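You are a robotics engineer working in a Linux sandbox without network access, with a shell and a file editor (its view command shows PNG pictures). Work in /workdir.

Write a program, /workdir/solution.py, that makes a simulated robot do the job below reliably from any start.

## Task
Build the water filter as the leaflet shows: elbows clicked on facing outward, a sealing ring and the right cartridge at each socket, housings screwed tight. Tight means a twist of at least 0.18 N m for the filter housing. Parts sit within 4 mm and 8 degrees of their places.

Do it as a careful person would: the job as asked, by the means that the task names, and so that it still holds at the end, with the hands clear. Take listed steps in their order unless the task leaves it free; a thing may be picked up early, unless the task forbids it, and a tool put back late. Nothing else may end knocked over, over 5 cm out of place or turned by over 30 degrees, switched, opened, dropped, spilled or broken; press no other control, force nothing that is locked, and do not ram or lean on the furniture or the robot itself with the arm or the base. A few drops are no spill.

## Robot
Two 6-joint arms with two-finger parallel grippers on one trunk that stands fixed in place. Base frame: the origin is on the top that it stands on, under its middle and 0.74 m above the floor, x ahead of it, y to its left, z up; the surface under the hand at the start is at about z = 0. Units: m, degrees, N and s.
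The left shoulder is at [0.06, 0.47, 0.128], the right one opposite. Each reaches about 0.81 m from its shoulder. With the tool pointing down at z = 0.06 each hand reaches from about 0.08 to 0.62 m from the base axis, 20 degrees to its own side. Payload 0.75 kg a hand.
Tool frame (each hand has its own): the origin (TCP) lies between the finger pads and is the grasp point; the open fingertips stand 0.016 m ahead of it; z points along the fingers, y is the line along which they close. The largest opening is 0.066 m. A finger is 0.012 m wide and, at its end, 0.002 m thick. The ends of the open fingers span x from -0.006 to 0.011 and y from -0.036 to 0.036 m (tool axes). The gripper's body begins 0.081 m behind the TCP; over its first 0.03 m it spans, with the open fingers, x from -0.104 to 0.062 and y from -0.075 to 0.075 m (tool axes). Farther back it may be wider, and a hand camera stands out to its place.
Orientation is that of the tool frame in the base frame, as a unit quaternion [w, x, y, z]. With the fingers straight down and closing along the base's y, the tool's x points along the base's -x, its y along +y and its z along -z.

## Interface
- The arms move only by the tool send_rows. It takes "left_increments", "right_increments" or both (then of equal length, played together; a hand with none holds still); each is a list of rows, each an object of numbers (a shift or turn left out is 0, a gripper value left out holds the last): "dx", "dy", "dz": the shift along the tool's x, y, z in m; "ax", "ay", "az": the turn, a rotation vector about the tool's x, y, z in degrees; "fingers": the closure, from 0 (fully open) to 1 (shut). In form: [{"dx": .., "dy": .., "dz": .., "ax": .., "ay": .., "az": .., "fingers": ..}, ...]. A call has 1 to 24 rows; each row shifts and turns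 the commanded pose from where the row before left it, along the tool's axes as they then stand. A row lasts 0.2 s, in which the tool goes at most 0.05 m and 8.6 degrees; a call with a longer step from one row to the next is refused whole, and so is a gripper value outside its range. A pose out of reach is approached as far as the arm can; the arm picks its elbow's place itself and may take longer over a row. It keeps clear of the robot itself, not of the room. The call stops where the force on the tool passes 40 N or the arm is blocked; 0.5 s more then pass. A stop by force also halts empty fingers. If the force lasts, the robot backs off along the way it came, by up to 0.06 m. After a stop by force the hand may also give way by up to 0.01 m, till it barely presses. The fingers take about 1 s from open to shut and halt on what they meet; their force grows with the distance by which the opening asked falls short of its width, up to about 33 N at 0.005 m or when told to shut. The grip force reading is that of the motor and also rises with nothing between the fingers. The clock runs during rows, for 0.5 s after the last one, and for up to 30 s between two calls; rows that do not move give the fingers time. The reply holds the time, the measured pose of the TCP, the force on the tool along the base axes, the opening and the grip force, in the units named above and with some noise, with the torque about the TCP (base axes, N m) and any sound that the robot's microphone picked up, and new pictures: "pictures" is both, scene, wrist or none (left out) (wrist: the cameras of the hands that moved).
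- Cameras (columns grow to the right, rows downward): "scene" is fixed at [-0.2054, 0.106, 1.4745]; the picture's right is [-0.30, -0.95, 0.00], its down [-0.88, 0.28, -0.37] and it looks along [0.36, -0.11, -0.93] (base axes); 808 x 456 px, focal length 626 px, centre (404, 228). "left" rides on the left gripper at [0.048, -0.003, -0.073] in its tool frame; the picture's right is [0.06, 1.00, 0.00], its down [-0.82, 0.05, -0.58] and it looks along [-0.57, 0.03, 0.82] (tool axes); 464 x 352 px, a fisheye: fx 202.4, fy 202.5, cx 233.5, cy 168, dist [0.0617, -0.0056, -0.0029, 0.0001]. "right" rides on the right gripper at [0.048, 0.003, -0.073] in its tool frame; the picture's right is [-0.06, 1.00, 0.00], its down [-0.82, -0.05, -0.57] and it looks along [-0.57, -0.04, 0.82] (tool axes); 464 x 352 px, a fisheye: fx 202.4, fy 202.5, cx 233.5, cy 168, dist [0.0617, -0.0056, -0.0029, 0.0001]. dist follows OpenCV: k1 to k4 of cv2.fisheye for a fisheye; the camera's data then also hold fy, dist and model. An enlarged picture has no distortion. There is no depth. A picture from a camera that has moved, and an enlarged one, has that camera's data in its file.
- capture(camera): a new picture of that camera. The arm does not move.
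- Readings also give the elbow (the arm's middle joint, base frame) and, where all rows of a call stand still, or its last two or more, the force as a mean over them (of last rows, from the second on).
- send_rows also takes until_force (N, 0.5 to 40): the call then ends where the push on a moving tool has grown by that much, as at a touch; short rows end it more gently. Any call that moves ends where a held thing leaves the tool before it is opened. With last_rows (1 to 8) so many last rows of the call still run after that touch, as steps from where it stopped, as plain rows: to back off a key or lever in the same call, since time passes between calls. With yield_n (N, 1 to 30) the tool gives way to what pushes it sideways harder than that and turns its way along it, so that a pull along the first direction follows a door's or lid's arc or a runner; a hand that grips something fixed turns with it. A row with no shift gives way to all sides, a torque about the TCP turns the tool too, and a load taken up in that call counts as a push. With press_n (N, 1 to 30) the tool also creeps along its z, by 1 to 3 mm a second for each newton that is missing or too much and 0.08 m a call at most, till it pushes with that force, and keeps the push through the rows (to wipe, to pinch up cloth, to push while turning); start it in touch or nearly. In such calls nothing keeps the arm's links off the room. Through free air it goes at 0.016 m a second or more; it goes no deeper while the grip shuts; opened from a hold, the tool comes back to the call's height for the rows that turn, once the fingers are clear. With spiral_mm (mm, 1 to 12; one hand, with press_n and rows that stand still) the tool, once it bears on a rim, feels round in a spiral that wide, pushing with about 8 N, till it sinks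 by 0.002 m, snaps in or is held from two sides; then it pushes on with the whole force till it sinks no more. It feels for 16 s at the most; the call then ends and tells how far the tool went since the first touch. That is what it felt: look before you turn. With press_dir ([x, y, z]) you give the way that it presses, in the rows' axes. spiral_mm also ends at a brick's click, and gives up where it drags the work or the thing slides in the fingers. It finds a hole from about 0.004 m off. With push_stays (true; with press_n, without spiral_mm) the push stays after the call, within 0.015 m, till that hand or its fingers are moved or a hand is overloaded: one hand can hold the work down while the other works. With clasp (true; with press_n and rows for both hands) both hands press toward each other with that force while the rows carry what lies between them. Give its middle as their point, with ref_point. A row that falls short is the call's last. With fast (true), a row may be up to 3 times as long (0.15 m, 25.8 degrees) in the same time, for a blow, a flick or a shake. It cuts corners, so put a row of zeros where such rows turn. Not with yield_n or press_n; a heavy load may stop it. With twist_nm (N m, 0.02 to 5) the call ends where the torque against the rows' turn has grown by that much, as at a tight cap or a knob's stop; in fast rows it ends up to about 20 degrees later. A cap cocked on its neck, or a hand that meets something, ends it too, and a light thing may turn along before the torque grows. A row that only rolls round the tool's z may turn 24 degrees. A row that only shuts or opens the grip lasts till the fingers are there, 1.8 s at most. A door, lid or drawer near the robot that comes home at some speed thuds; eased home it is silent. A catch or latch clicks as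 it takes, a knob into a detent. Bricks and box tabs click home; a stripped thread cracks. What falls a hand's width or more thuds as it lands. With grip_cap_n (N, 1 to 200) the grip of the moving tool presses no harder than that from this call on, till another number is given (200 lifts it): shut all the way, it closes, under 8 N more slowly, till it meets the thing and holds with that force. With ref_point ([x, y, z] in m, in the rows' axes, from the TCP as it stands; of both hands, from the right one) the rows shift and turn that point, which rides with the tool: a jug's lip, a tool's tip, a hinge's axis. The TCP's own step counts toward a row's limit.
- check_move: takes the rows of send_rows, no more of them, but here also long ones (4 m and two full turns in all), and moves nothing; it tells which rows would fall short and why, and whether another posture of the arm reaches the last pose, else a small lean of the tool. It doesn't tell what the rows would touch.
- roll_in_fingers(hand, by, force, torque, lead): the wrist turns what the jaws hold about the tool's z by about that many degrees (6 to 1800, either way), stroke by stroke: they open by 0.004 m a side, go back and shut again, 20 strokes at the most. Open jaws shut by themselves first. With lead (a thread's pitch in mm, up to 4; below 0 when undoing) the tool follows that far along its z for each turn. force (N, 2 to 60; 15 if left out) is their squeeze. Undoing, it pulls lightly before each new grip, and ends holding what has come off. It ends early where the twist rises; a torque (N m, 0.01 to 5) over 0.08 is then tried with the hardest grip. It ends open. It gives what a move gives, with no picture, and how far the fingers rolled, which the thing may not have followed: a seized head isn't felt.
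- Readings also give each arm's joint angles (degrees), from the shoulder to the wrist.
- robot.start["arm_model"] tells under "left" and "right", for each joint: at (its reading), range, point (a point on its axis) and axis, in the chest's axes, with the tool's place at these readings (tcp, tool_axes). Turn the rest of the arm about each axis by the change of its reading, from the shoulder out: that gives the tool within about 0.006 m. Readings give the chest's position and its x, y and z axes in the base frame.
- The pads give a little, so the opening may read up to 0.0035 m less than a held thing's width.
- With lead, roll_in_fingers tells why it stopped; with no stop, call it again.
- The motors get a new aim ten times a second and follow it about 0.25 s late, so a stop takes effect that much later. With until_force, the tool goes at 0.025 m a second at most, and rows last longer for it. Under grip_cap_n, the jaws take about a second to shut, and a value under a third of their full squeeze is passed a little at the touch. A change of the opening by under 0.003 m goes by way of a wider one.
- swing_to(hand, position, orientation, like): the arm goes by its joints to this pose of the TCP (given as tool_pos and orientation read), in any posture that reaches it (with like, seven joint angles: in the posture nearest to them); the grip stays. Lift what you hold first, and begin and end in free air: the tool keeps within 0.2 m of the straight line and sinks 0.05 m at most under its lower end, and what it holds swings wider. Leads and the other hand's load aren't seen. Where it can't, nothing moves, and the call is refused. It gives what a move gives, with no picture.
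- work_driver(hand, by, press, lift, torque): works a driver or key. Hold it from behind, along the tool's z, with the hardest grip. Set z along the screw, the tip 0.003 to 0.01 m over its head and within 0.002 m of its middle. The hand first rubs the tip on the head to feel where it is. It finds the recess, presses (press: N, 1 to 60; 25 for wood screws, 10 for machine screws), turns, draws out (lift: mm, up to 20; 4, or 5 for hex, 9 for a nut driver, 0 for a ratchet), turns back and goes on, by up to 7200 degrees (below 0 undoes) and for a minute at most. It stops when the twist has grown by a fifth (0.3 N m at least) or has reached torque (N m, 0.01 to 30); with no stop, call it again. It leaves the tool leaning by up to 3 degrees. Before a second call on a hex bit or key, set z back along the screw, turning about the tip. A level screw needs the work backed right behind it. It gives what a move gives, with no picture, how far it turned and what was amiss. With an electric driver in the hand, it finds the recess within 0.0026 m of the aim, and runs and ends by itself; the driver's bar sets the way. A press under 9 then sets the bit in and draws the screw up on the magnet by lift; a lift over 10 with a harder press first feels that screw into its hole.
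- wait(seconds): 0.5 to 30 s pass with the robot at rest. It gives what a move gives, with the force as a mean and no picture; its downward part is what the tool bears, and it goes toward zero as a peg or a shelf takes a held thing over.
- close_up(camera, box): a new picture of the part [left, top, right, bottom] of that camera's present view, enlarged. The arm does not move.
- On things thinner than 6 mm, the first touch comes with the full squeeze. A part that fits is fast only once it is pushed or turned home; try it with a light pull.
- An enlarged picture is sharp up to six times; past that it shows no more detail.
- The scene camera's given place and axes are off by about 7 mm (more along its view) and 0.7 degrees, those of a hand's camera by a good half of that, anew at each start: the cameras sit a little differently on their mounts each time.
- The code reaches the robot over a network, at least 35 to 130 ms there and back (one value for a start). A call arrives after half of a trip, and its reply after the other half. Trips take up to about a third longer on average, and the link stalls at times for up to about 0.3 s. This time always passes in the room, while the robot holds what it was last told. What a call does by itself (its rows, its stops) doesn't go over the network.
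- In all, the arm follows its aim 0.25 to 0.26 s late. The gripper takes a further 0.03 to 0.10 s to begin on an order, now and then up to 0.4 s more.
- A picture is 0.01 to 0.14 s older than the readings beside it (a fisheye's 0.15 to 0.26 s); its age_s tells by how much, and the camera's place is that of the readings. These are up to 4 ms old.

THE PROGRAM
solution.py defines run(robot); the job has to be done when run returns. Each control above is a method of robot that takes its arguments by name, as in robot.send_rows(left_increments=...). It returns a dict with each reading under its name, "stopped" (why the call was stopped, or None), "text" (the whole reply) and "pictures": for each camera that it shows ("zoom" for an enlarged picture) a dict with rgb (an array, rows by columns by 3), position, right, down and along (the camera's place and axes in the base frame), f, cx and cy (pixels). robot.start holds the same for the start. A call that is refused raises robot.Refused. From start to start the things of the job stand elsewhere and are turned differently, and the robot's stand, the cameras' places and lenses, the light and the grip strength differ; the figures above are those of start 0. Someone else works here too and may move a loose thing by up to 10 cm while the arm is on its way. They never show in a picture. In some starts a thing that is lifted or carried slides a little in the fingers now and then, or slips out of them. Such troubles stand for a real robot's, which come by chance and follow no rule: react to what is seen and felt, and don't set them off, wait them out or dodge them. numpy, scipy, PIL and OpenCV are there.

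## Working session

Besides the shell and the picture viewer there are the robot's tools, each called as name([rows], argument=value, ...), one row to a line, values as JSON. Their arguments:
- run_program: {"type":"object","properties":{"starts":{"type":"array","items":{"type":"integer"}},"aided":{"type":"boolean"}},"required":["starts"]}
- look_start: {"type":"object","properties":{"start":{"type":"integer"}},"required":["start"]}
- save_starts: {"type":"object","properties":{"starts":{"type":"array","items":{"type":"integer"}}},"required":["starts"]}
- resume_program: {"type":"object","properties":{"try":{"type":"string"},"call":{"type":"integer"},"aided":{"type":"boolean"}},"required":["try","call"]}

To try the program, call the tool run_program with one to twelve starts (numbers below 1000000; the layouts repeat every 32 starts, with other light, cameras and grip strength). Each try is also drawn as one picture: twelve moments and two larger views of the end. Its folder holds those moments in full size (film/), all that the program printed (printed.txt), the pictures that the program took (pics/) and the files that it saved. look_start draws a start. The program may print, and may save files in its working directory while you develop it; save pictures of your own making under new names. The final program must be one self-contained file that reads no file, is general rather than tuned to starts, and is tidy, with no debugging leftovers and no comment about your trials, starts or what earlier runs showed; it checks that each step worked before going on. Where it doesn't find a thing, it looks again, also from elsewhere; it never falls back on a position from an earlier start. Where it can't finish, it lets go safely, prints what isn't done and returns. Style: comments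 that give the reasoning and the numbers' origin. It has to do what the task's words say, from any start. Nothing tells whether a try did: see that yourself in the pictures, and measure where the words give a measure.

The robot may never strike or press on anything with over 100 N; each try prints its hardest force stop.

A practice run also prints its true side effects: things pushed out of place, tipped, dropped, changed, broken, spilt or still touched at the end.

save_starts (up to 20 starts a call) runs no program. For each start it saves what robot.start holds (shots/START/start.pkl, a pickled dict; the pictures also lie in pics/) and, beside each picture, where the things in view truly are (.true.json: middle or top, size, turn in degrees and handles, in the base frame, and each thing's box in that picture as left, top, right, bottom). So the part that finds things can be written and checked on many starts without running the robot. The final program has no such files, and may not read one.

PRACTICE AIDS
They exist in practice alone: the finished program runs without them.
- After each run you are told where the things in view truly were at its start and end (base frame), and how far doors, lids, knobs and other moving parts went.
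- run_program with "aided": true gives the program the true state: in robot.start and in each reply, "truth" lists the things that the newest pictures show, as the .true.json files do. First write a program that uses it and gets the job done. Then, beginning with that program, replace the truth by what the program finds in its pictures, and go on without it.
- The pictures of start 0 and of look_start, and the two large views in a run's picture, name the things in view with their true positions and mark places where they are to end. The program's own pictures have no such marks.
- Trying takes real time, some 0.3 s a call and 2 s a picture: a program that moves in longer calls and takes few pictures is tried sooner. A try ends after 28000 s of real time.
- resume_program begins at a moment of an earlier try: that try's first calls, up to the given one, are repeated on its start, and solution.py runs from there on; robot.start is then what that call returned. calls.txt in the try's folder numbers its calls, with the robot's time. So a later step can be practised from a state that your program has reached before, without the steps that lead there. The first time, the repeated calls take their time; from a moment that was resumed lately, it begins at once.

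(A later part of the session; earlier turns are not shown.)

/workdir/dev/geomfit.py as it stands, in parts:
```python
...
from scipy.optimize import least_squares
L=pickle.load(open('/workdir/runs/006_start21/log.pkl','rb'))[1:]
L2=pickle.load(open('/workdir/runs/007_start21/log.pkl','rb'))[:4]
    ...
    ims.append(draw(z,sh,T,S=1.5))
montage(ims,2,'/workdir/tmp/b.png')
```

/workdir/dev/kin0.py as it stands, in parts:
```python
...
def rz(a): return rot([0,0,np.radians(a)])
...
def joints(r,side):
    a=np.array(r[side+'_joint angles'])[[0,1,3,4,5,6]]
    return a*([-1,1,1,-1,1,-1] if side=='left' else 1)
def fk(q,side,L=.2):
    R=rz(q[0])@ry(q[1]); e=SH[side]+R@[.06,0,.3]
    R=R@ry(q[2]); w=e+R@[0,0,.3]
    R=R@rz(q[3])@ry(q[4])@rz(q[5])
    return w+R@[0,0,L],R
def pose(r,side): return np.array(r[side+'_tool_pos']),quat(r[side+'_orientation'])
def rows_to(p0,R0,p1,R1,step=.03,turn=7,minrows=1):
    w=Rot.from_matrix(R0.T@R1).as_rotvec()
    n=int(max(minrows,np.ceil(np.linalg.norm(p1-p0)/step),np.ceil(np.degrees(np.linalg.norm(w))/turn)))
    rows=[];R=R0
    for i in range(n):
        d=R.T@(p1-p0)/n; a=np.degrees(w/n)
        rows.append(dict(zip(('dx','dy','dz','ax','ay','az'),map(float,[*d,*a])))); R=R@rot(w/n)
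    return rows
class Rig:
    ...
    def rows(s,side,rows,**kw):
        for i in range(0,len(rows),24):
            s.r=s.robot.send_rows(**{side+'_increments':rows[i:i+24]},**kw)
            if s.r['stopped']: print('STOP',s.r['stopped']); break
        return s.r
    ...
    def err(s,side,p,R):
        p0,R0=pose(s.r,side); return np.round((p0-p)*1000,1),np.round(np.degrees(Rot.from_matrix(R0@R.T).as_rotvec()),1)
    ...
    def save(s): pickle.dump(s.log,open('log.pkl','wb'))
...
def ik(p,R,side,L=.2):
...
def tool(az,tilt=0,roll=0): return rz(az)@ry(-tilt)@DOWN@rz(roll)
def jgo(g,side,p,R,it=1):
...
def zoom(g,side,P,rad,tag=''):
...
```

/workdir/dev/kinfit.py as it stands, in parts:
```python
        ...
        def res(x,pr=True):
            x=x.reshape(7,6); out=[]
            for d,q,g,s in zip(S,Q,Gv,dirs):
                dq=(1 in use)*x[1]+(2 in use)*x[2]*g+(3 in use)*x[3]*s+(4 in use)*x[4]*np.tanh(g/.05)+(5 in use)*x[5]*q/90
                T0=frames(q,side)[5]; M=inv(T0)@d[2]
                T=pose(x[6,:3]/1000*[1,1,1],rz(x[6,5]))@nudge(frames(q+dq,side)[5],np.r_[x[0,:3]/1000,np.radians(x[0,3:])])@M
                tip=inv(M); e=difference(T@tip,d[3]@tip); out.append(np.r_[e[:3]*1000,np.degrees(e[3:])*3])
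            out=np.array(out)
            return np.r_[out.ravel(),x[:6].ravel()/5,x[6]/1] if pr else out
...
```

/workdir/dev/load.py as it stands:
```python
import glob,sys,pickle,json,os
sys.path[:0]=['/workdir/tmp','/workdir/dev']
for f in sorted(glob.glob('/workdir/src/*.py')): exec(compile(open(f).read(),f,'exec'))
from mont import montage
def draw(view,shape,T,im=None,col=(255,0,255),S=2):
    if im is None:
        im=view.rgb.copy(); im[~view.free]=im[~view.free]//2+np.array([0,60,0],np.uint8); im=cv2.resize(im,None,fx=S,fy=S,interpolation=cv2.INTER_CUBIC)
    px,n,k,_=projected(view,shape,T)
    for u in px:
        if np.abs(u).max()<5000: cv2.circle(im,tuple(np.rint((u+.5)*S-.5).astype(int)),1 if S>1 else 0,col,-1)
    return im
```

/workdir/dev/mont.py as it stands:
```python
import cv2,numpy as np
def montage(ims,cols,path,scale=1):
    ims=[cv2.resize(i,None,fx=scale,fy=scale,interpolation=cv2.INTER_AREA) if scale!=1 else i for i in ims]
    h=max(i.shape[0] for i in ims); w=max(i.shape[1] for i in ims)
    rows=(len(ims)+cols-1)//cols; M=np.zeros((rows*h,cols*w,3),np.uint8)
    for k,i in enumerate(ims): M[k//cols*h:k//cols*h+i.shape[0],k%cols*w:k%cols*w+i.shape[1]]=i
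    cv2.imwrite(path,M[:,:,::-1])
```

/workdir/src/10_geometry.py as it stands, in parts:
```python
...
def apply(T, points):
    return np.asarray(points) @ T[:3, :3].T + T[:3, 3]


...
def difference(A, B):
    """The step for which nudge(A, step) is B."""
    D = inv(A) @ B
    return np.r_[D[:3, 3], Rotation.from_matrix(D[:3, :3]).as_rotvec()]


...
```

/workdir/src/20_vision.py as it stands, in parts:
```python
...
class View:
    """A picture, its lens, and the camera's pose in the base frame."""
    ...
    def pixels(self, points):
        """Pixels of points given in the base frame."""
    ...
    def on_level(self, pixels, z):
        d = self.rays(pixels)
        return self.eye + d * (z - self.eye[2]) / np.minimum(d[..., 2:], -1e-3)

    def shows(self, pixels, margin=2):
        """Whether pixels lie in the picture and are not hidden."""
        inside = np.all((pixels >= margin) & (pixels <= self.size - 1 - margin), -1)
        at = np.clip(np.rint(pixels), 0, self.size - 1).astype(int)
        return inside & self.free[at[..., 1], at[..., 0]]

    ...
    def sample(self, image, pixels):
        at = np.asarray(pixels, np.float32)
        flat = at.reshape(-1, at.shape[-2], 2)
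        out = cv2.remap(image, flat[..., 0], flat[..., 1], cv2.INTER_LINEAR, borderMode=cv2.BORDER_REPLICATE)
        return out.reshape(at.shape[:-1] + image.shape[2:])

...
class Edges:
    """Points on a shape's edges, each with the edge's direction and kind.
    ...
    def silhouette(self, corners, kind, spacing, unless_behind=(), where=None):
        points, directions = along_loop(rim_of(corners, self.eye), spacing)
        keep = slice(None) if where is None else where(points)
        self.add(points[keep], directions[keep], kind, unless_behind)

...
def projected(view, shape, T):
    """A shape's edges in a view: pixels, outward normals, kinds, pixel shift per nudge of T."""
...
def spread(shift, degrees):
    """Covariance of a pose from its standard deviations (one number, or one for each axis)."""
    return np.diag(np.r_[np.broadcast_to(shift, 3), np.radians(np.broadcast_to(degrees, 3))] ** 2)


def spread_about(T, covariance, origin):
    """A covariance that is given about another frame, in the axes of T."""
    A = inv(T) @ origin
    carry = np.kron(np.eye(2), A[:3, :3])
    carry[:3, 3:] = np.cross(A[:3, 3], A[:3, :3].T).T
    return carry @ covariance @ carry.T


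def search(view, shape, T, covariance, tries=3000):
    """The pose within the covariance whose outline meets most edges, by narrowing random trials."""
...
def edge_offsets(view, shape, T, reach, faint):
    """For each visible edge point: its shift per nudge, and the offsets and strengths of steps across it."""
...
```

```bash
cd /workdir; cat > solution.py <<'E'
import sys,os,time; sys.path.insert(0,'/workdir/dev')
from kin0 import *
def jrows(s,qs):
    P=[fk(q,s) for q in qs]; rows=[]
    for a,b in zip(P,P[1:]): rows+=rows_to(*a,*b,step=.048,turn=8.4)
    return rows
def run(robot):
    t0=time.time(); g=Rig(robot)
    park={'left':([.2,.35,.28],tool(-40)),'right':([.2,-.35,.28],tool(40))}
    for s in park: jgo(g,s,*park[s])
    s='right'; out=[]
    for P,R in (([.3,-.05,.2],tool(60,30)),([.3,-.3,.22],tool(40,0,60))):
        P=np.array(P); jgo(g,s,P,R); q=ik(P,R,s)
        up=ik(P+[0,0,.012],R,s)-q; sg=np.where(np.abs(up)>.05,np.sign(up),1); back=sg*np.maximum(np.abs(up),.8)
        for k in range(4):
            qn=ik(*pose(g.r,s),s); g.rows(s,jrows(s,[qn,q+back,q+back,q+back*.6,q+back*.25,q])); out.append(('app',g.err(s,P,R)))
        for k in range(4):
            g.rows(s,rows_to(P,R,P-[0,0,.005],R,.002)); P=P-[0,0,.005]; out.append(('down',g.err(s,P,R)))
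        q=ik(P,R,s)
        for k in range(4):
            qn=ik(*pose(g.r,s),s); g.rows(s,jrows(s,[qn]+[q+sg*a*(-1)**i for i,a in enumerate(np.linspace(1.1,0,12))])); out.append(('dither',g.err(s,P,R)))
    for o in out: print(o[0],*o[1])
    print('wall',time.time()-t0,g.r['t'],t0%10000)
    if abs(robot.start['pictures']['scene']['position'][0]-.0723)<.001:
        jgo(g,'right',[.3,-.02,.3],tool(0,90)@rz(0)); zoom(g,'scene',[.22,-.02,.3],.14,'top')
        jgo(g,'right',[.3,-.02,.3],tool(0,90)@rz(-90)); zoom(g,'scene',[.22,-.02,.3],.14,'side')
        zoom(g,'scene',[.28,-.02,.3],.07,'side')
        g.save()
    print('wall',time.time()-t0,g.r['t'])
E
```

```text
(no output)
```

run_program(starts=[21,3,15])

```text
start 21: the program ran to its end; ended at 80 s after 38 calls; force stops 0; side effects: none; picture: runs/008_start21/film.png
truly, at the start (base frame, m): filter base middle [0.286, 0.008, 0.027], turned 6.0 degrees; sealing ring middle [0.248, 0.348, 0.023], turned 88.0 degrees; sediment cartridge middle [0.354, 0.262, 0.065], turned 88.0 degrees; sealing ring middle [0.244, 0.266, 0.023], turned 88.0 degrees; carbon cartridge middle [0.425, 0.179, 0.065], turned 113.0 degrees; sealing ring middle [0.241, 0.184, 0.023], turned 88.0 degrees; membrane cartridge middle [0.358, 0.384, 0.065], turned 161.0 degrees; filter housing middle [0.476, -0.299, 0.075], turned -88.0 degrees; filter housing middle [0.354, -0.379, 0.075], turned 94.0 degrees; filter housing middle [0.445, -0.504, 0.063], turned -98.0 degrees; blue elbow middle [0.313, -0.313, 0.028], turned -41.0 degrees; green elbow middle [0.271, -0.398, 0.028], turned 133.0 degrees; ribbed board middle [0.314, 0.264, 0.014], turned -92.0 degrees; leaflet middle [0.622, -0.043, 0.133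], turned -89.0 degrees; peg board middle [0.366, -0.348, 0.012], turned -87.0 degrees
truly, at the end (base frame, m): filter base middle [0.286, 0.008, 0.027], turned 6.0 degrees; sealing ring middle [0.248, 0.348, 0.023], turned 88.0 degrees; sediment cartridge middle [0.354, 0.262, 0.065], turned 88.0 degrees; sealing ring middle [0.244, 0.266, 0.023], turned 88.0 degrees; carbon cartridge middle [0.425, 0.179, 0.065], turned 113.0 degrees; sealing ring middle [0.241, 0.184, 0.023], turned 88.0 degrees; membrane cartridge middle [0.358, 0.384, 0.065], turned 161.0 degrees; filter housing middle [0.476, -0.299, 0.075], turned -88.0 degrees; filter housing middle [0.354, -0.379, 0.075], turned 94.0 degrees; filter housing middle [0.445, -0.504, 0.063], turned -98.0 degrees; blue elbow middle [0.313, -0.313, 0.028], turned -41.0 degrees; green elbow middle [0.271, -0.398, 0.028], turned 133.0 degrees; ribbed board middle [0.314, 0.264, 0.014], turned -92.0 degrees; leaflet middle [0.622, -0.043, 0.133], turned -89.0 degrees; red t-shirt middle [0.114, 0.692, 0.02], its own corners (two of the hem, then the upper outer ends) [[0.07, 0.713, 0.001], [0.101, 0.709, 0.002], [0.052, 0.722, 0.003], [0.144, 0.638, 0.001]], the middle of its top edge [0.121, 0.761, 0.002], 28% lying open; peg board middle [0.366, -0.348, 0.012], turned -87.0 degrees
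app [0.2 3.9 6. ] [ 1.1 -0.3  0.5]
app [-0.4  1.6  0.2] [ 0.   0.2 -0.1]
app [ 0.5  0.1 -1.5] [-0.2 -0.1 -0.2]
app [ 0.1  1.  -1.3] [0.1 0.1 0.3]
down [ 0.1  0.  -1.4] [0.  0.1 0.4]
down [ 0.1  0.  -0.1] [ 0.3 -0.   0.5]
down [0.3 0.  2.8] [ 0.2 -0.2  0.4]
down [ 0.  -0.8  3. ] [ 0.3 -0.1  0.4]
dither [ 1.3  0.1 -5.4] [-0.6  0.2 -0.4]
dither [-0.6 -0.1 -5.8] [-0.6  0.3  0.2]
dither [-0.3  0.1  1.3] [ 0.  -0.3  0.2]
dither [-0.7 -0.8  1.9] [-0.   0.2  0. ]
app [-2.7 -0.4  2.8] [ 0.5 -0.1 -0. ]
app [ 0.4 -1.1  1.7] [-0.1 -0.3 -0. ]
app [0.4 0.8 0.3] [ 0.2  0.2 -0.1]
app [-0.4 -0.7 -2.5] [-0.3  0.2 -0.2]
down [-0.3 -0.7 -2.2] [-0.3  0.1 -0. ]
down [ 0.1 -0.8 -0.8] [-0.2  0.  -0.1]
down [ 0.2 -1.2 -0.9] [-0.1 -0.1 -0.2]
down [ 0.4 -1.4  0.4] [-0.2 -0.2 -0.2]
dither [-0.1 -0.2 -5.2] [-0.4  0.5  0.3]
dither [-0.9 -0.7 -0.1] [-0.1  0.1 -0.1]
dither [1.4 1.2 1.5] [ 0.1 -0.2 -0. ]
dither [-0.3 -0.8  0.1] [-0.  -0.1 -0. ]
wall 26.557020664215088 62.3 7604.61305975914
wall 37.020841121673584 79.2

start 3: the program ran to its end; ended at 61 s after 28 calls; force stops 0; side effects: none; picture: runs/008_start3/film.png
truly, at the start (base frame, m): filter base middle [0.231, -0.063, 0.027], turned 4.0 degrees; sealing ring middle [0.277, 0.385, 0.023], turned 79.0 degrees; sediment cartridge middle [0.37, 0.283, 0.065], turned 79.0 degrees; sealing ring middle [0.262, 0.304, 0.023], turned 79.0 degrees; carbon cartridge middle [0.319, 0.092, 0.053], turned 163.0 degrees; sealing ring middle [0.246, 0.224, 0.023], turned 79.0 degrees; membrane cartridge middle [0.341, 0.397, 0.065], turned -117.0 degrees; filter housing middle [0.428, -0.32, 0.075], turned 79.0 degrees; filter housing middle [0.307, -0.342, 0.075], turned -164.0 degrees; filter housing middle [0.449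, -0.43, 0.075], turned 98.0 degrees; blue elbow middle [0.199, -0.285, 0.016], turned -17.0 degrees; green elbow middle [0.245, -0.351, 0.028], turned 97.0 degrees; ribbed board middle [0.33, 0.291, 0.014], turned -101.0 degrees; leaflet middle [0.62, -0.011, 0.133], turned -87.0 degrees; peg board middle [0.356, -0.337, 0.012], turned -90.0 degrees
truly, at the end (base frame, m): filter base middle [0.231, -0.063, 0.027], turned 4.0 degrees; sealing ring middle [0.277, 0.385, 0.023], turned 79.0 degrees; sediment cartridge middle [0.37, 0.283, 0.065], turned 79.0 degrees; sealing ring middle [0.262, 0.304, 0.023], turned 79.0 degrees; carbon cartridge middle [0.319, 0.092, 0.053], turned 163.0 degrees; sealing ring middle [0.246, 0.224, 0.023], turned 79.0 degrees; membrane cartridge middle [0.341, 0.397, 0.065], turned -117.0 degrees; filter housing middle [0.428, -0.32, 0.075], turned 79.0 degrees; filter housing middle [0.307, -0.342, 0.075], turned -164.0 degrees; filter housing middle [0.449, -0.43, 0.075], turned 98.0 degrees; blue elbow middle [0.199, -0.285, 0.016], turned -17.0 degrees; green elbow middle [0.245, -0.351, 0.028], turned 97.0 degrees; peg board middle [0.356, -0.337, 0.012], turned -90.0 degrees; ribbed board middle [0.33, 0.291, 0.014], turned -101.0 degrees; red t-shirt middle [0.114, 0.692, 0.02], its own corners (two of the hem, then the upper outer ends) [[0.07, 0.713, 0.001], [0.102, 0.709, 0.002], [0.052, 0.722, 0.003], [0.145, 0.638, 0.001]], the middle of its top edge [0.122, 0.761, 0.002], 28% lying open; leaflet middle [0.62, -0.011, 0.133], turned -87.0 degrees
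app [1.5 4.9 7.2] [ 1.  -0.4  0.2]
app [-0.9  0.5 -1.7] [-0.2  0.2 -0.3]
app [ 0.5  0.  -0.9] [-0.2  0.1  0.2]
app [ 0.6  0.3 -1.8] [0.  0.  0.1]
down [ 0.3 -0.3 -0.8] [0.  0.  0.1]
down [0.3 0.1 1.9] [ 0.3 -0.1  0. ]
down [ 0.1 -0.4  2.7] [ 0.3 -0.1  0.2]
down [ 0.2 -0.4  3.2] [ 0.5 -0.3  0.2]
dither [ 0.9 -1.5 -4.8] [-0.6 -0.  -0.4]
dither [-0.2 -0.5 -2.6] [-0.4  0.2  0.1]
dither [0.3 1.4 0.1] [ 0.2 -0.2 -0.1]
dither [-1.  -1.6 -1.3] [-0.2  0.5 -0. ]
app [-1.9 -0.9  4.7] [ 0.4 -0.2 -0.1]
app [ 0.  -0.4  0.8] [ 0.4 -0.3 -0.1]
app [ 0.9 -0.1  0.2] [-0.3  0.2  0.2]
app [-0.9 -0.1 -2.5] [-0.1  0.2  0.1]
down [-0.8 -0.4 -3.2] [-0.1  0.2  0.1]
down [-0.6 -0.4 -1.4] [-0.1  0.1  0.1]
down [-0.2  0.  -1.1] [ 0.1 -0.   0.1]
down [-0.6 -0.7 -0.5] [ 0.1 -0.1  0.1]
dither [-0.1 -1.5 -4.3] [-0.6  0.5 -0.1]
dither [ 0.5  1.6 -0.6] [0.1 0.1 0.1]
dither [-0.3  0.2  0.2] [-0.  -0.1 -0.1]
dither [-0.3  0.2  0.9] [-0.1  0.   0.1]
wall 26.185009241104126 60.5 7606.830461502075
wall 26.185033082962036 60.5

start 15: the program ran to its end; ended at 61 s after 28 calls; force stops 0; side effects: none; picture: runs/008_start15/film.png
truly, at the start (base frame, m): filter base middle [0.326, -0.065, 0.027], turned 21.0 degrees; sealing ring middle [0.298, 0.298, 0.023], turned 83.0 degrees; sediment cartridge middle [0.397, 0.203, 0.065], turned 83.0 degrees; sealing ring middle [0.288, 0.216, 0.023], turned 83.0 degrees; carbon cartridge middle [0.389, 0.129, 0.065], turned 83.0 degrees; sealing ring middle [0.278, 0.135, 0.023], turned 83.0 degrees; membrane cartridge middle [0.408, 0.415, 0.053], turned 69.0 degrees; filter housing middle [0.377, -0.252, 0.075], turned 96.0 degrees; filter housing middle [0.45, -0.341, 0.075], turned -146.0 degrees; filter housing middle [0.379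, -0.506, 0.063], turned -31.0 degrees; blue elbow middle [0.284, -0.255, 0.028], turned 35.0 degrees; green elbow middle [0.223, -0.325, 0.028], turned 167.0 degrees; ribbed board middle [0.358, 0.208, 0.014], turned -97.0 degrees; peg board middle [0.346, -0.342, 0.012], turned -84.0 degrees; leaflet middle [0.629, -0.077, 0.133], turned -90.0 degrees
truly, at the end (base frame, m): filter base middle [0.326, -0.065, 0.027], turned 21.0 degrees; sealing ring middle [0.298, 0.298, 0.023], turned 83.0 degrees; sediment cartridge middle [0.397, 0.203, 0.065], turned 83.0 degrees; sealing ring middle [0.288, 0.216, 0.023], turned 83.0 degrees; carbon cartridge middle [0.389, 0.129, 0.065], turned 83.0 degrees; sealing ring middle [0.278, 0.135, 0.023], turned 83.0 degrees; membrane cartridge middle [0.408, 0.415, 0.053], turned 69.0 degrees; filter housing middle [0.377, -0.252, 0.075], turned 96.0 degrees; filter housing middle [0.45, -0.341, 0.075], turned -146.0 degrees; filter housing middle [0.379, -0.506, 0.063], turned -31.0 degrees; blue elbow middle [0.284, -0.255, 0.028], turned 35.0 degrees; green elbow middle [0.223, -0.325, 0.028], turned 167.0 degrees; peg board middle [0.346, -0.342, 0.012], turned -84.0 degrees; ribbed board middle [0.358, 0.208, 0.014], turned -97.0 degrees; leaflet middle [0.629, -0.077, 0.133], turned -90.0 degrees; red t-shirt middle [0.114, 0.692, 0.02], its own corners (two of the hem, then the upper outer ends) [[0.07, 0.713, 0.001], [0.101, 0.709, 0.002], [0.052, 0.722, 0.003], [0.144, 0.638, 0.001]], the middle of its top edge [0.121, 0.761, 0.002], 28% lying open
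app [-1.1  3.7  6.2] [ 0.8 -0.2  0.2]
app [0.3 1.2 0.2] [ 0.  -0.   0.3]
app [ 1.4 -0.4 -2.1] [-0.1  0.2 -0.3]
app [-1.3  1.   0. ] [-0.2  0.   0.1]
down [-1.1  0.4  0.4] [-0.2  0.   0.1]
down [-1.1  0.1  1.3] [-0.1 -0.   0.1]
down [-0.9  0.1  2.2] [-0.1 -0.   0.1]
down [-0.4  0.4  3.3] [-0.1 -0.   0.1]
dither [ 0.9 -1.1 -7.4] [-0.5  0.  -0.3]
dither [-1.  -1.1 -3.4] [-0.7  0.3  0.2]
dither [1.6 1.3 0.5] [ 0.4 -0.1 -0.2]
dither [-2.   0.4  1.4] [ 0.  -0.3  0.2]
app [-1.8  0.3  3. ] [ 0.5 -0.3 -0.3]
app [ 0.6 -1.8  1. ] [0.2 0.1 0.2]
app [-0.2  1.4  1.9] [0.  0.1 0.1]
app [ 1.5 -0.3 -0.8] [ 0.  0. -0.]
down [ 1.1 -1.4 -2.1] [-0.2  0.2 -0. ]
down [ 1.3 -1.5 -1.4] [-0.1  0.  -0. ]
down [ 1.2 -2.4 -1.4] [-0.1  0.  -0. ]
down [ 1.2 -2.  -0.7] [-0.  -0.1 -0. ]
dither [-0.7 -0.7 -3. ] [-0.7  0.5 -0.2]
dither [ 0.2  1.1 -1.8] [ 0.  0. -0.]
dither [ 1.  -1.1  0.4] [-0.  -0.2  0.1]
dither [-1.6  1.5 -0.2] [ 0.   0.1 -0. ]
wall 26.151155710220337 60.8 7604.457962036133
wall 26.151183128356934 60.8
```

```bash
cd /workdir; ls runs; cat runs/*_start21/printed.txt | tail -28; tail -qn2 runs/*start3/printed.txt runs/*start15/printed.txt
```

```text
002_start1
004_start24
005_start24
006_start21
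007_start21
008_start15
008_start21
008_start3
0.2 0.0528 0.0
0 0.066 0.0
app [0.2 3.9 6. ] [ 1.1 -0.3  0.5]
app [-0.4  1.6  0.2] [ 0.   0.2 -0.1]
app [ 0.5  0.1 -1.5] [-0.2 -0.1 -0.2]
app [ 0.1  1.  -1.3] [0.1 0.1 0.3]
down [ 0.1  0.  -1.4] [0.  0.1 0.4]
down [ 0.1  0.  -0.1] [ 0.3 -0.   0.5]
down [0.3 0.  2.8] [ 0.2 -0.2  0.4]
down [ 0.  -0.8  3. ] [ 0.3 -0.1  0.4]
dither [ 1.3  0.1 -5.4] [-0.6  0.2 -0.4]
dither [-0.6 -0.1 -5.8] [-0.6  0.3  0.2]
dither [-0.3  0.1  1.3] [ 0.  -0.3  0.2]
dither [-0.7 -0.8  1.9] [-0.   0.2  0. ]
app [-2.7 -0.4  2.8] [ 0.5 -0.1 -0. ]
app [ 0.4 -1.1  1.7] [-0.1 -0.3 -0. ]
app [0.4 0.8 0.3] [ 0.2  0.2 -0.1]
app [-0.4 -0.7 -2.5] [-0.3  0.2 -0.2]
down [-0.3 -0.7 -2.2] [-0.3  0.1 -0. ]
down [ 0.1 -0.8 -0.8] [-0.2  0.  -0.1]
down [ 0.2 -1.2 -0.9] [-0.1 -0.1 -0.2]
down [ 0.4 -1.4  0.4] [-0.2 -0.2 -0.2]
dither [-0.1 -0.2 -5.2] [-0.4  0.5  0.3]
dither [-0.9 -0.7 -0.1] [-0.1  0.1 -0.1]
dither [1.4 1.2 1.5] [ 0.1 -0.2 -0. ]
dither [-0.3 -0.8  0.1] [-0.  -0.1 -0. ]
wall 26.557020664215088 62.3 7604.61305975914
wall 37.020841121673584 79.2
wall 26.185009241104126 60.5 7606.830461502075
wall 26.185033082962036 60.5
wall 26.151155710220337 60.8 7604.457962036133
wall 26.151183128356934 60.8
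```

```bash
cd /workdir/dev; python3 - <<'E'
from load import *
import kin0
L=pickle.load(open('/workdir/runs/008_start21/log.pkl','rb'))
ims=[]
for l,ax in zip(L[:2],(1,0)):
    v=View(l['zoom']); p,R=kin0.pose(l['r'],'right'); T=pose(p,R)
    s=.0004; zs=np.arange(-.27,.04,s); ws=np.arange(-.13,.13,s)
    A,Bq=np.meshgrid(zs,ws); P=np.zeros(A.shape+(3,)); P[...,2]=A; P[...,ax]=Bq
    im=v.sample(v.rgb,v.pixels(apply(T,P))); im=(255*(im/255.)**.6).astype(np.uint8)
    for z in np.arange(-.26,.04,.02):
        c=int((z-zs[0])/s); im[:,c]=im[:,c]//2+np.array([127,0,0],np.uint8); cv2.putText(im,str(int(round(z*1000))),(c+1,12),0,.4,(0,0,255))
    for w in np.arange(-.12,.13,.02):
        c=int((w-ws[0])/s); im[c]=im[c]//2+np.array([127,0,0],np.uint8); cv2.putText(im,str(int(round(w*1000))),(0,c-1),0,.4,(0,0,255))
    ims.append(im); print(apply(inv(T),v.eye))
montage(ims,2,'/workdir/tmp/b.png')
E
```

```text
[-0.84414114 -0.06706451 -0.22745886]
[ 0.05987039 -0.84599833 -0.22558603]
```

View /workdir/tmp/b.png

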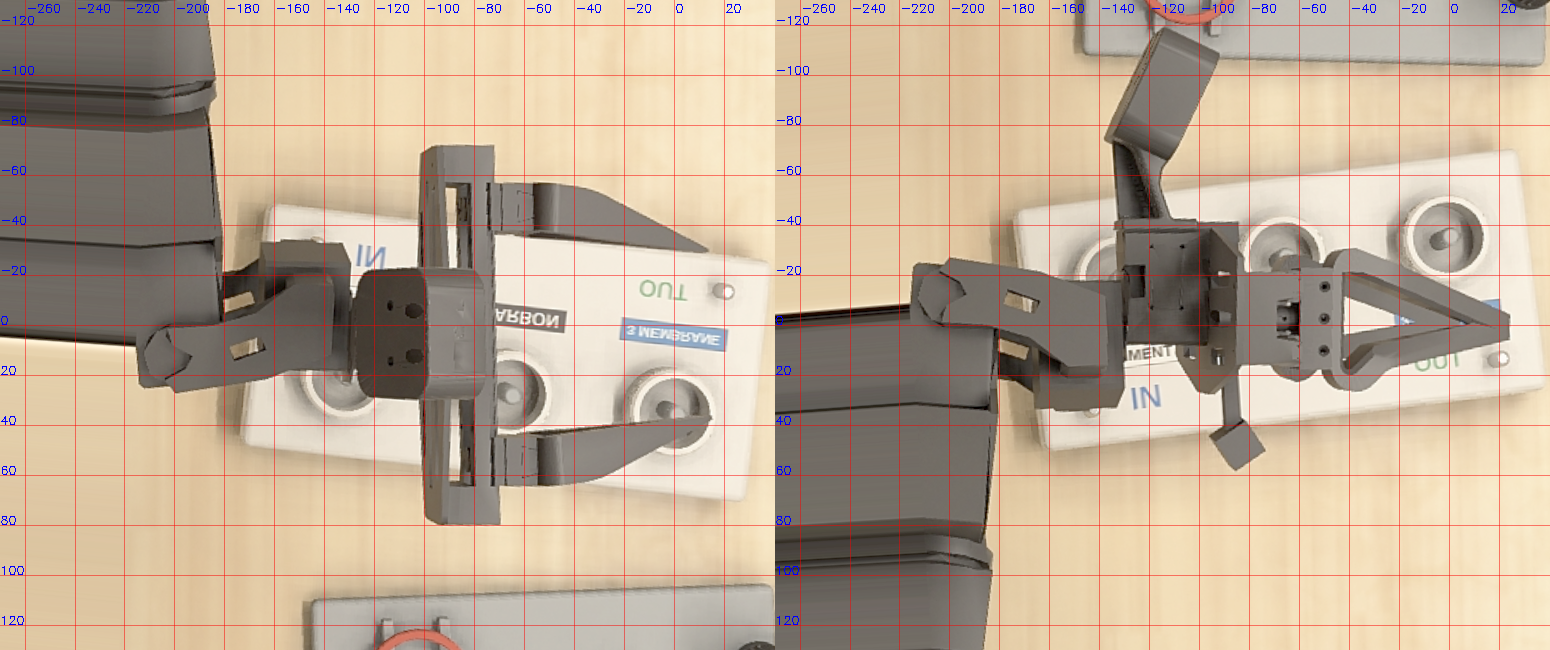

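```bash
cd /workdir/dev; cat > fingerfit.py <<'E'
from load import *
import kin0
F=dict(x0=-.005,x1=.006,yi=.0,yo=.002,xa=-.026,xb=.024,ya=.006,yb=.022,zt=.016)
def finger(F,w,s):
    return np.vstack([box((F['x0'],F['x1']),(s*(w/2+F['yi']),s*(w/2+F['yo'])),(F['zt'],)),box((F['xa'],F['xb']),(s*(w/2+F['ya']),s*(w/2+F['yb'])),(-.035,))])
def mk(F,w):
    def shape(eye):
        e=Edges(eye)
        for s in(1,-1): e.silhouette(finger(F,w,s),DARK_INSIDE,.001,where=lambda p:p[:,2]>-.018)
        return e
    return shape
V=[]
for i in range(32):
    d=pickle.load(open(f'/workdir/shots/{i}/start.pkl','rb'))
    for side in('left','right'):
        v=View(d['pictures'][side]); T=pose(*kin0.pose(d,side)); C=spread_about(T,spread(.003,.3),v.pose)
        w=d[side+'_grip_width']; w=.066
        V.append([v,T,search(v,mk(F,w),T,C,1000),C,w,side])
keys=list(F)
for it in range(8):
    H=np.eye(len(keys))/.004**2; b=np.zeros(len(keys)); tot=[]; M=[]
    for e in V:
        v,T0,T,C,w,side=e; reach=max(2,6-it); f=fit([v],mk(F,w),T,C,T0,reaches=(8,reach,reach)); e[2]=T=f.pose
        px,n,kinds,shift=projected(v,mk(F,w),T); seen=v.shows(px)&v.shows(px+2*n)&v.shows(px-2*n)
        J,off,found=edge_offsets(v,mk(F,w),T,reach,.04); px=px[seen]; n=n[seen]; D=[]
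        for k in keys:
            G2=dict(F); G2[k]+=.0002; p2,n2,_,_=projected(v,mk(G2,w),T)
            j=np.linalg.norm(px[:,None]-p2[None],axis=2).argmin(1); D.append(np.clip(((p2[j]-px)*n).sum(1),-.6,.6)*((n*n2[j]).sum(1)>.95)/.0002)
        D=np.array(D).T; wt=found/(1+(off/(reach/2))**2)**2/1.5**2; tot.append(np.average(off**2,weights=wt))
        P=np.linalg.inv(C); A=np.linalg.inv((J.T*wt)@J+P); DJ=(D.T*wt)@J
        H+=(D.T*wt)@D-DJ@A@DJ.T; b+=(D.T*wt)@off-DJ@A@((J.T*wt)@off+P@difference(T,T0)); M.append(np.r_[difference(T0,T)*[1e3,1e3,1e3,57.3,57.3,57.3],f.support])
    d=np.linalg.solve(H,b)
    for k,x in zip(keys,d): F[k]+=x
    print(round(np.sqrt(np.mean(tot)),2),{k:float(round(F[k]*1000,2)) for k in keys})
M=np.array(M); print(np.round(M[::2].mean(0),2),np.round(M[1::2].mean(0),2),np.round(M.std(0),2),M[:,6].min())
ims=[draw(v,mk(F,w),T,S=3)[330:750,250:1150] for v,T0,T,C,w,side in V[:2]]
montage(ims,1,'/workdir/tmp/b.png')
E
python3 fingerfit.py
```

```text
1.13 {'x0': -4.8, 'x1': 5.8, 'yi': 1.23, 'yo': -0.58, 'xa': -18.94, 'xb': 21.94, 'ya': 3.8, 'yb': 18.9, 'zt': 19.19}
0.88 {'x0': -0.53, 'x1': 8.78, 'yi': -0.54, 'yo': -1.78, 'xa': -15.18, 'xb': 18.92, 'ya': 1.51, 'yb': 19.54, 'zt': 12.69}
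0.24 {'x0': -0.27, 'x1': 8.96, 'yi': -0.22, 'yo': -1.57, 'xa': -14.84, 'xb': 19.27, 'ya': 1.68, 'yb': 19.79, 'zt': 13.79}
0.18 {'x0': 0.19, 'x1': 9.31, 'yi': -0.43, 'yo': -1.79, 'xa': -14.35, 'xb': 19.31, 'ya': 1.49, 'yb': 19.62, 'zt': 12.94}
0.15 {'x0': 5.2, 'x1': 13.47, 'yi': -2.9, 'yo': -4.4, 'xa': -8.55, 'xb': 21.32, 'ya': -0.92, 'yb': 16.48, 'zt': 5.86}
0.15 {'x0': 7.82, 'x1': 15.48, 'yi': -4.58, 'yo': -6.19, 'xa': -4.07, 'xb': 22.61, 'ya': -3.24, 'yb': 11.75, 'zt': 0.99}
0.15 {'x0': 7.83, 'x1': 15.59, 'yi': -4.89, 'yo': -6.21, 'xa': -3.16, 'xb': 22.97, 'ya': -3.7, 'yb': 10.37, 'zt': 0.74}
0.15 {'x0': 8.3, 'x1': 15.95, 'yi': -5.52, 'yo': -6.75, 'xa': -2.56, 'xb': 23.12, 'ya': -4.14, 'yb': 8.9, 'zt': -0.74}
[ 0.27 -0.99  0.18  0.01  0.    0.03  0.98] [-0.24  0.92 -0.22  0.01 -0.01 -0.05  0.98] [3.09 2.3  3.44 0.08 0.03 0.15 0.07] 0.5
```

View /workdir/tmp/b.png

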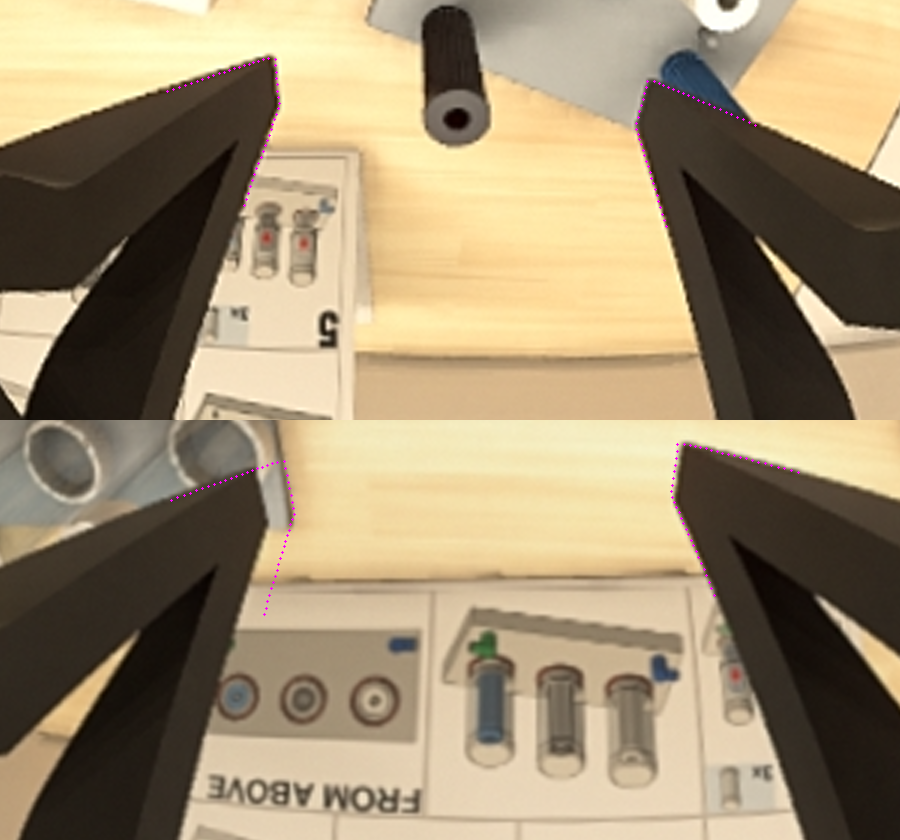

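```bash
cd /workdir/dev; python3 - <<'E'
s=open('fingerfit.py').read()
s=s.replace("keys=list(F)","keys=[k for k in F if k not in('yi','yo')]")
s=s.replace("F=dict(x0=-.005,x1=.006,yi=.0,yo=.002,xa=-.026,xb=.024,ya=.006,yb=.022,zt=.016)","F=dict(x0=-.003,x1=.008,yi=.0,yo=.0005,xa=-.017,xb=.02,ya=.002,yb=.02,zt=.016)")
s=s.replace("v=View(d['pictures'][side]);","v=View(d['pictures'][side]); v.log=np.minimum(v.log,np.log(np.float32(120)));")
s=s.replace("if k not in('yi','yo')","if k not in('yi',)")
open('fingerfit.py','w').write(s)
E
python3 fingerfit.py
```

```text
0.65 {'x0': -1.01, 'x1': 8.86, 'yo': 0.18, 'xa': -15.56, 'xb': 19.61, 'ya': 2.87, 'yb': 21.8, 'zt': 15.95}
0.24 {'x0': -0.91, 'x1': 8.76, 'yo': -0.04, 'xa': -15.63, 'xb': 19.59, 'ya': 2.92, 'yb': 21.92, 'zt': 16.56}
0.21 {'x0': -0.86, 'x1': 8.72, 'yo': 0.15, 'xa': -15.91, 'xb': 19.65, 'ya': 3.05, 'yb': 22.17, 'zt': 16.9}
0.2 {'x0': -0.52, 'x1': 8.94, 'yo': 0.58, 'xa': -15.76, 'xb': 19.81, 'ya': 3.15, 'yb': 22.51, 'zt': 16.67}
0.19 {'x0': -0.39, 'x1': 9.1, 'yo': 0.52, 'xa': -15.45, 'xb': 19.9, 'ya': 3.09, 'yb': 22.45, 'zt': 16.48}
0.19 {'x0': -0.83, 'x1': 8.47, 'yo': 1.14, 'xa': -16.09, 'xb': 19.39, 'ya': 3.18, 'yb': 22.68, 'zt': 16.48}
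0.19 {'x0': -0.86, 'x1': 8.42, 'yo': 1.25, 'xa': -16.19, 'xb': 19.35, 'ya': 3.23, 'yb': 22.71, 'zt': 16.48}
0.19 {'x0': -0.86, 'x1': 8.41, 'yo': 1.28, 'xa': -16.21, 'xb': 19.35, 'ya': 3.24, 'yb': 22.72, 'zt': 16.48}
[ 0.46 -0.82 -0.2   0.06  0.01  0.    0.99] [-0.45  0.38  0.17  0.01 -0.01 -0.05  0.99] [3.61 2.49 4.09 0.11 0.07 0.17 0.03] 0.8571428571428571
```

```bash
cd /workdir/dev
python3 - <<'E'
from load import *
import kin0
L=pickle.load(open('/workdir/runs/006_start21/log.pkl','rb'))[1:]
M=np.array([difference(np.eye(4),inv(pose(*kin0.pose(l['r'],l['side'])))@View(l['pic']).pose) for l in L])
for m in(M[:22],M[22:]): print(np.round(m.mean(0),4),np.round(m.std(0)*[1e3,1e3,1e3,57,57,57],2))
ims=[]
for i in (0,3,8,12,18,19,24,27,31):
    d=pickle.load(open(f'/workdir/shots/{i}/start.pkl','rb')); v=View(d['pictures']['scene'])
    s=.0035; xs=np.arange(.95,-.15,-s); ys=np.arange(.8,-.9,-s); A,B=np.meshgrid(ys,xs)
    im=v.sample(v.rgb,v.pixels(np.dstack([B,A,0*A]))).copy()
    for x in(.5,.6,.7,.8): im[int((.95-x)/s),::3]=(255,0,0)
    for y in(.6,-.6,-.7,-.8): im[::3,int((.8-y)/s)]=(255,0,0)
    cv2.putText(im,str(i),(5,20),0,.7,(0,0,255),2); ims.append(im)
montage(ims,3,'/workdir/tmp/b.png')
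E
```

```text
[ 0.0476  0.0033 -0.0726 -0.4694 -0.4977  1.5736] [0.65 0.55 0.24 0.06 0.05 0.04]
[ 0.0484 -0.0031 -0.0715 -0.4905 -0.461   1.4589] [0.72 0.87 0.24 0.05 0.04 0.06]
```

View /workdir/tmp/b.png

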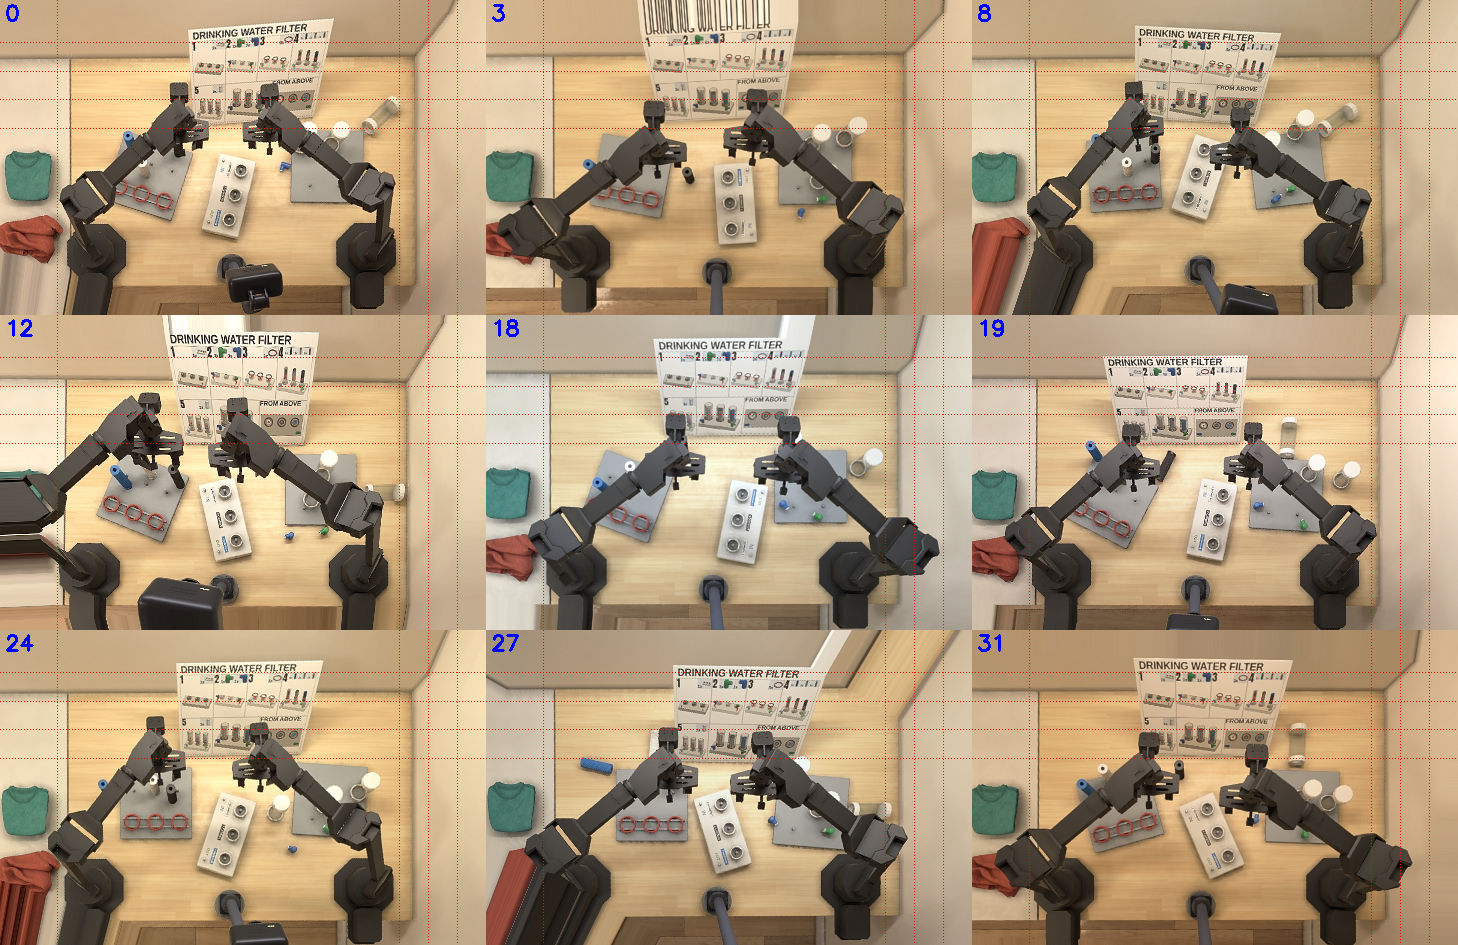

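```bash
cd /workdir/dev; sed -e 's/T0=frames(q,side)\[5\]; M=inv(T0)@d\[2\]/T0=frames(q,side)[5]; M=inv(T0)@pose(*kin0.pose(d[1],side))@M0/' -e 's/^    dirs=/    M0=nudge(np.eye(4),np.mean([difference(np.eye(4),inv(pose(*kin0.pose(d[1],side)))@d[2]) for d in S],0))\n    dirs=/' kinfit.py > kinfit2.py; python3 kinfit2.py | grep rms; python3 - <<'E'
from load import *
import kin0
L=pickle.load(open('/workdir/runs/006_start21/log.pkl','rb'))[1:12]
for l in L:
    T=pose(*kin0.pose(l['r'],l['side'])); M=inv(T)@View(l['pic']).pose
    print(np.round(T[:3,:3]@(M[:3,3]-[.0476,.0033,-.0726])*1000,1),np.round((kin0.fk(kin0.joints(l['r'],l['side']),l['side'])[0]-T[:3,3])*1000,1),np.round(kin0.joints(l['r'],l['side'])))
# leaflet corners
for i,px in ((24,[(263,79),(448,24),(462,136),(305,181)]),(18,[(282,26),(499,-8),(497,122),(310,146)])):
    d=pickle.load(open(f'/workdir/shots/{i}/start.pkl','rb')); v=View(d['pictures']['scene'])
    t=[t for t in json.load(open(f'/workdir/shots/{i}/pics/000_scene.true.json'))['things'] if t['name']=='leaflet'][0]
    T=pose([*t['centre'][:2],0],rz(t['yaw']))
    print(np.round(apply(inv(T),v.on_level(np.array(px[:2],float),.265)),3),np.round(apply(inv(T),v.on_level(np.array(px[2:],float),.0)),3))
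E
```

```text
right mount rms mm [1.31 0.7  1.03] deg [0.87 0.69 0.37]
right mount+off rms mm [1.05 0.83 0.56] deg [0.39 0.37 0.16]
right +sag rms mm [1.05 0.82 0.56] deg [0.3  0.33 0.15]
right +backlash rms mm [1.01 0.78 0.55] deg [0.31 0.34 0.14]
right +gravsign rms mm [1.06 0.82 0.56] deg [0.3  0.33 0.16]
right all rms mm [0.99 0.75 0.54] deg [0.26 0.35 0.33]
left mount rms mm [0.75 0.81 1.15] deg [1.6  1.22 0.34]
left mount+off rms mm [0.63 0.49 0.55] deg [0.21 0.2  0.1 ]
left +sag rms mm [0.61 0.49 0.53] deg [0.18 0.19 0.1 ]
left +backlash rms mm [0.6  0.5  0.52] deg [0.18 0.19 0.1 ]
left +gravsign rms mm [0.61 0.49 0.53] deg [0.18 0.19 0.1 ]
left all rms mm [0.59 0.47 0.46] deg [0.16 0.19 0.15]
[-0.5  1.4  0. ] [ 0.2  0.7 -0.6] [  56.   29.   44.    8.  101. -122.]
[-1.1  0.5  0.2] [-0.1  0.8 -0.3] [ 73.  25.  61. -11.  87. 106.]
[-0.1  1.1 -0. ] [ 0.4  0.4 -0.4] [ 65.  47.  20.  -1. 114. -68.]
[-0.8  0.2 -0.2] [-0.3  0.6 -0.8] [ 78.  -4. 100. -18.  63.  38.]
[-0.3  0.4  0.1] [ 0.   0.  -0.2] [ 55.   6.  81.  12.  77. -16.]
[-0.3  0.5 -0.4] [-0.2  0.5 -0.9] [ 55.  16.  81.  15.  69. -30.]
[-0.5  0.2 -0. ] [-0.   0.5  0.3] [ 64. -11. 116.   2.  42.  -1.]
[ 0.   0.1 -0. ] [ 0.7  0.2 -0.5] [ 45.   4. 103.  34.  57.   5.]
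[-0.5  0.5  0.1] [ 0.8  0.3 -0.8] [ 78.  -3. 108. -25.  50. -10.]
[-0.6  0.6  0.3] [ 0.1  0.5 -0.7] [  44.   13.   88.   31.   69. -146.]
[-0.5  0.1 -0.1] [ 0.4  0.1 -0.7] [50. 11. 79. 19. 79.  7.]
[[-0.209  0.041  0.265]
 [ 0.206  0.038  0.265]] [[ 0.207 -0.108  0.   ]
 [-0.199 -0.093  0.   ]]
[[-0.214  0.059  0.265]
 [ 0.206  0.058  0.265]] [[ 0.215 -0.095  0.   ]
 [-0.226 -0.076  0.   ]]
```

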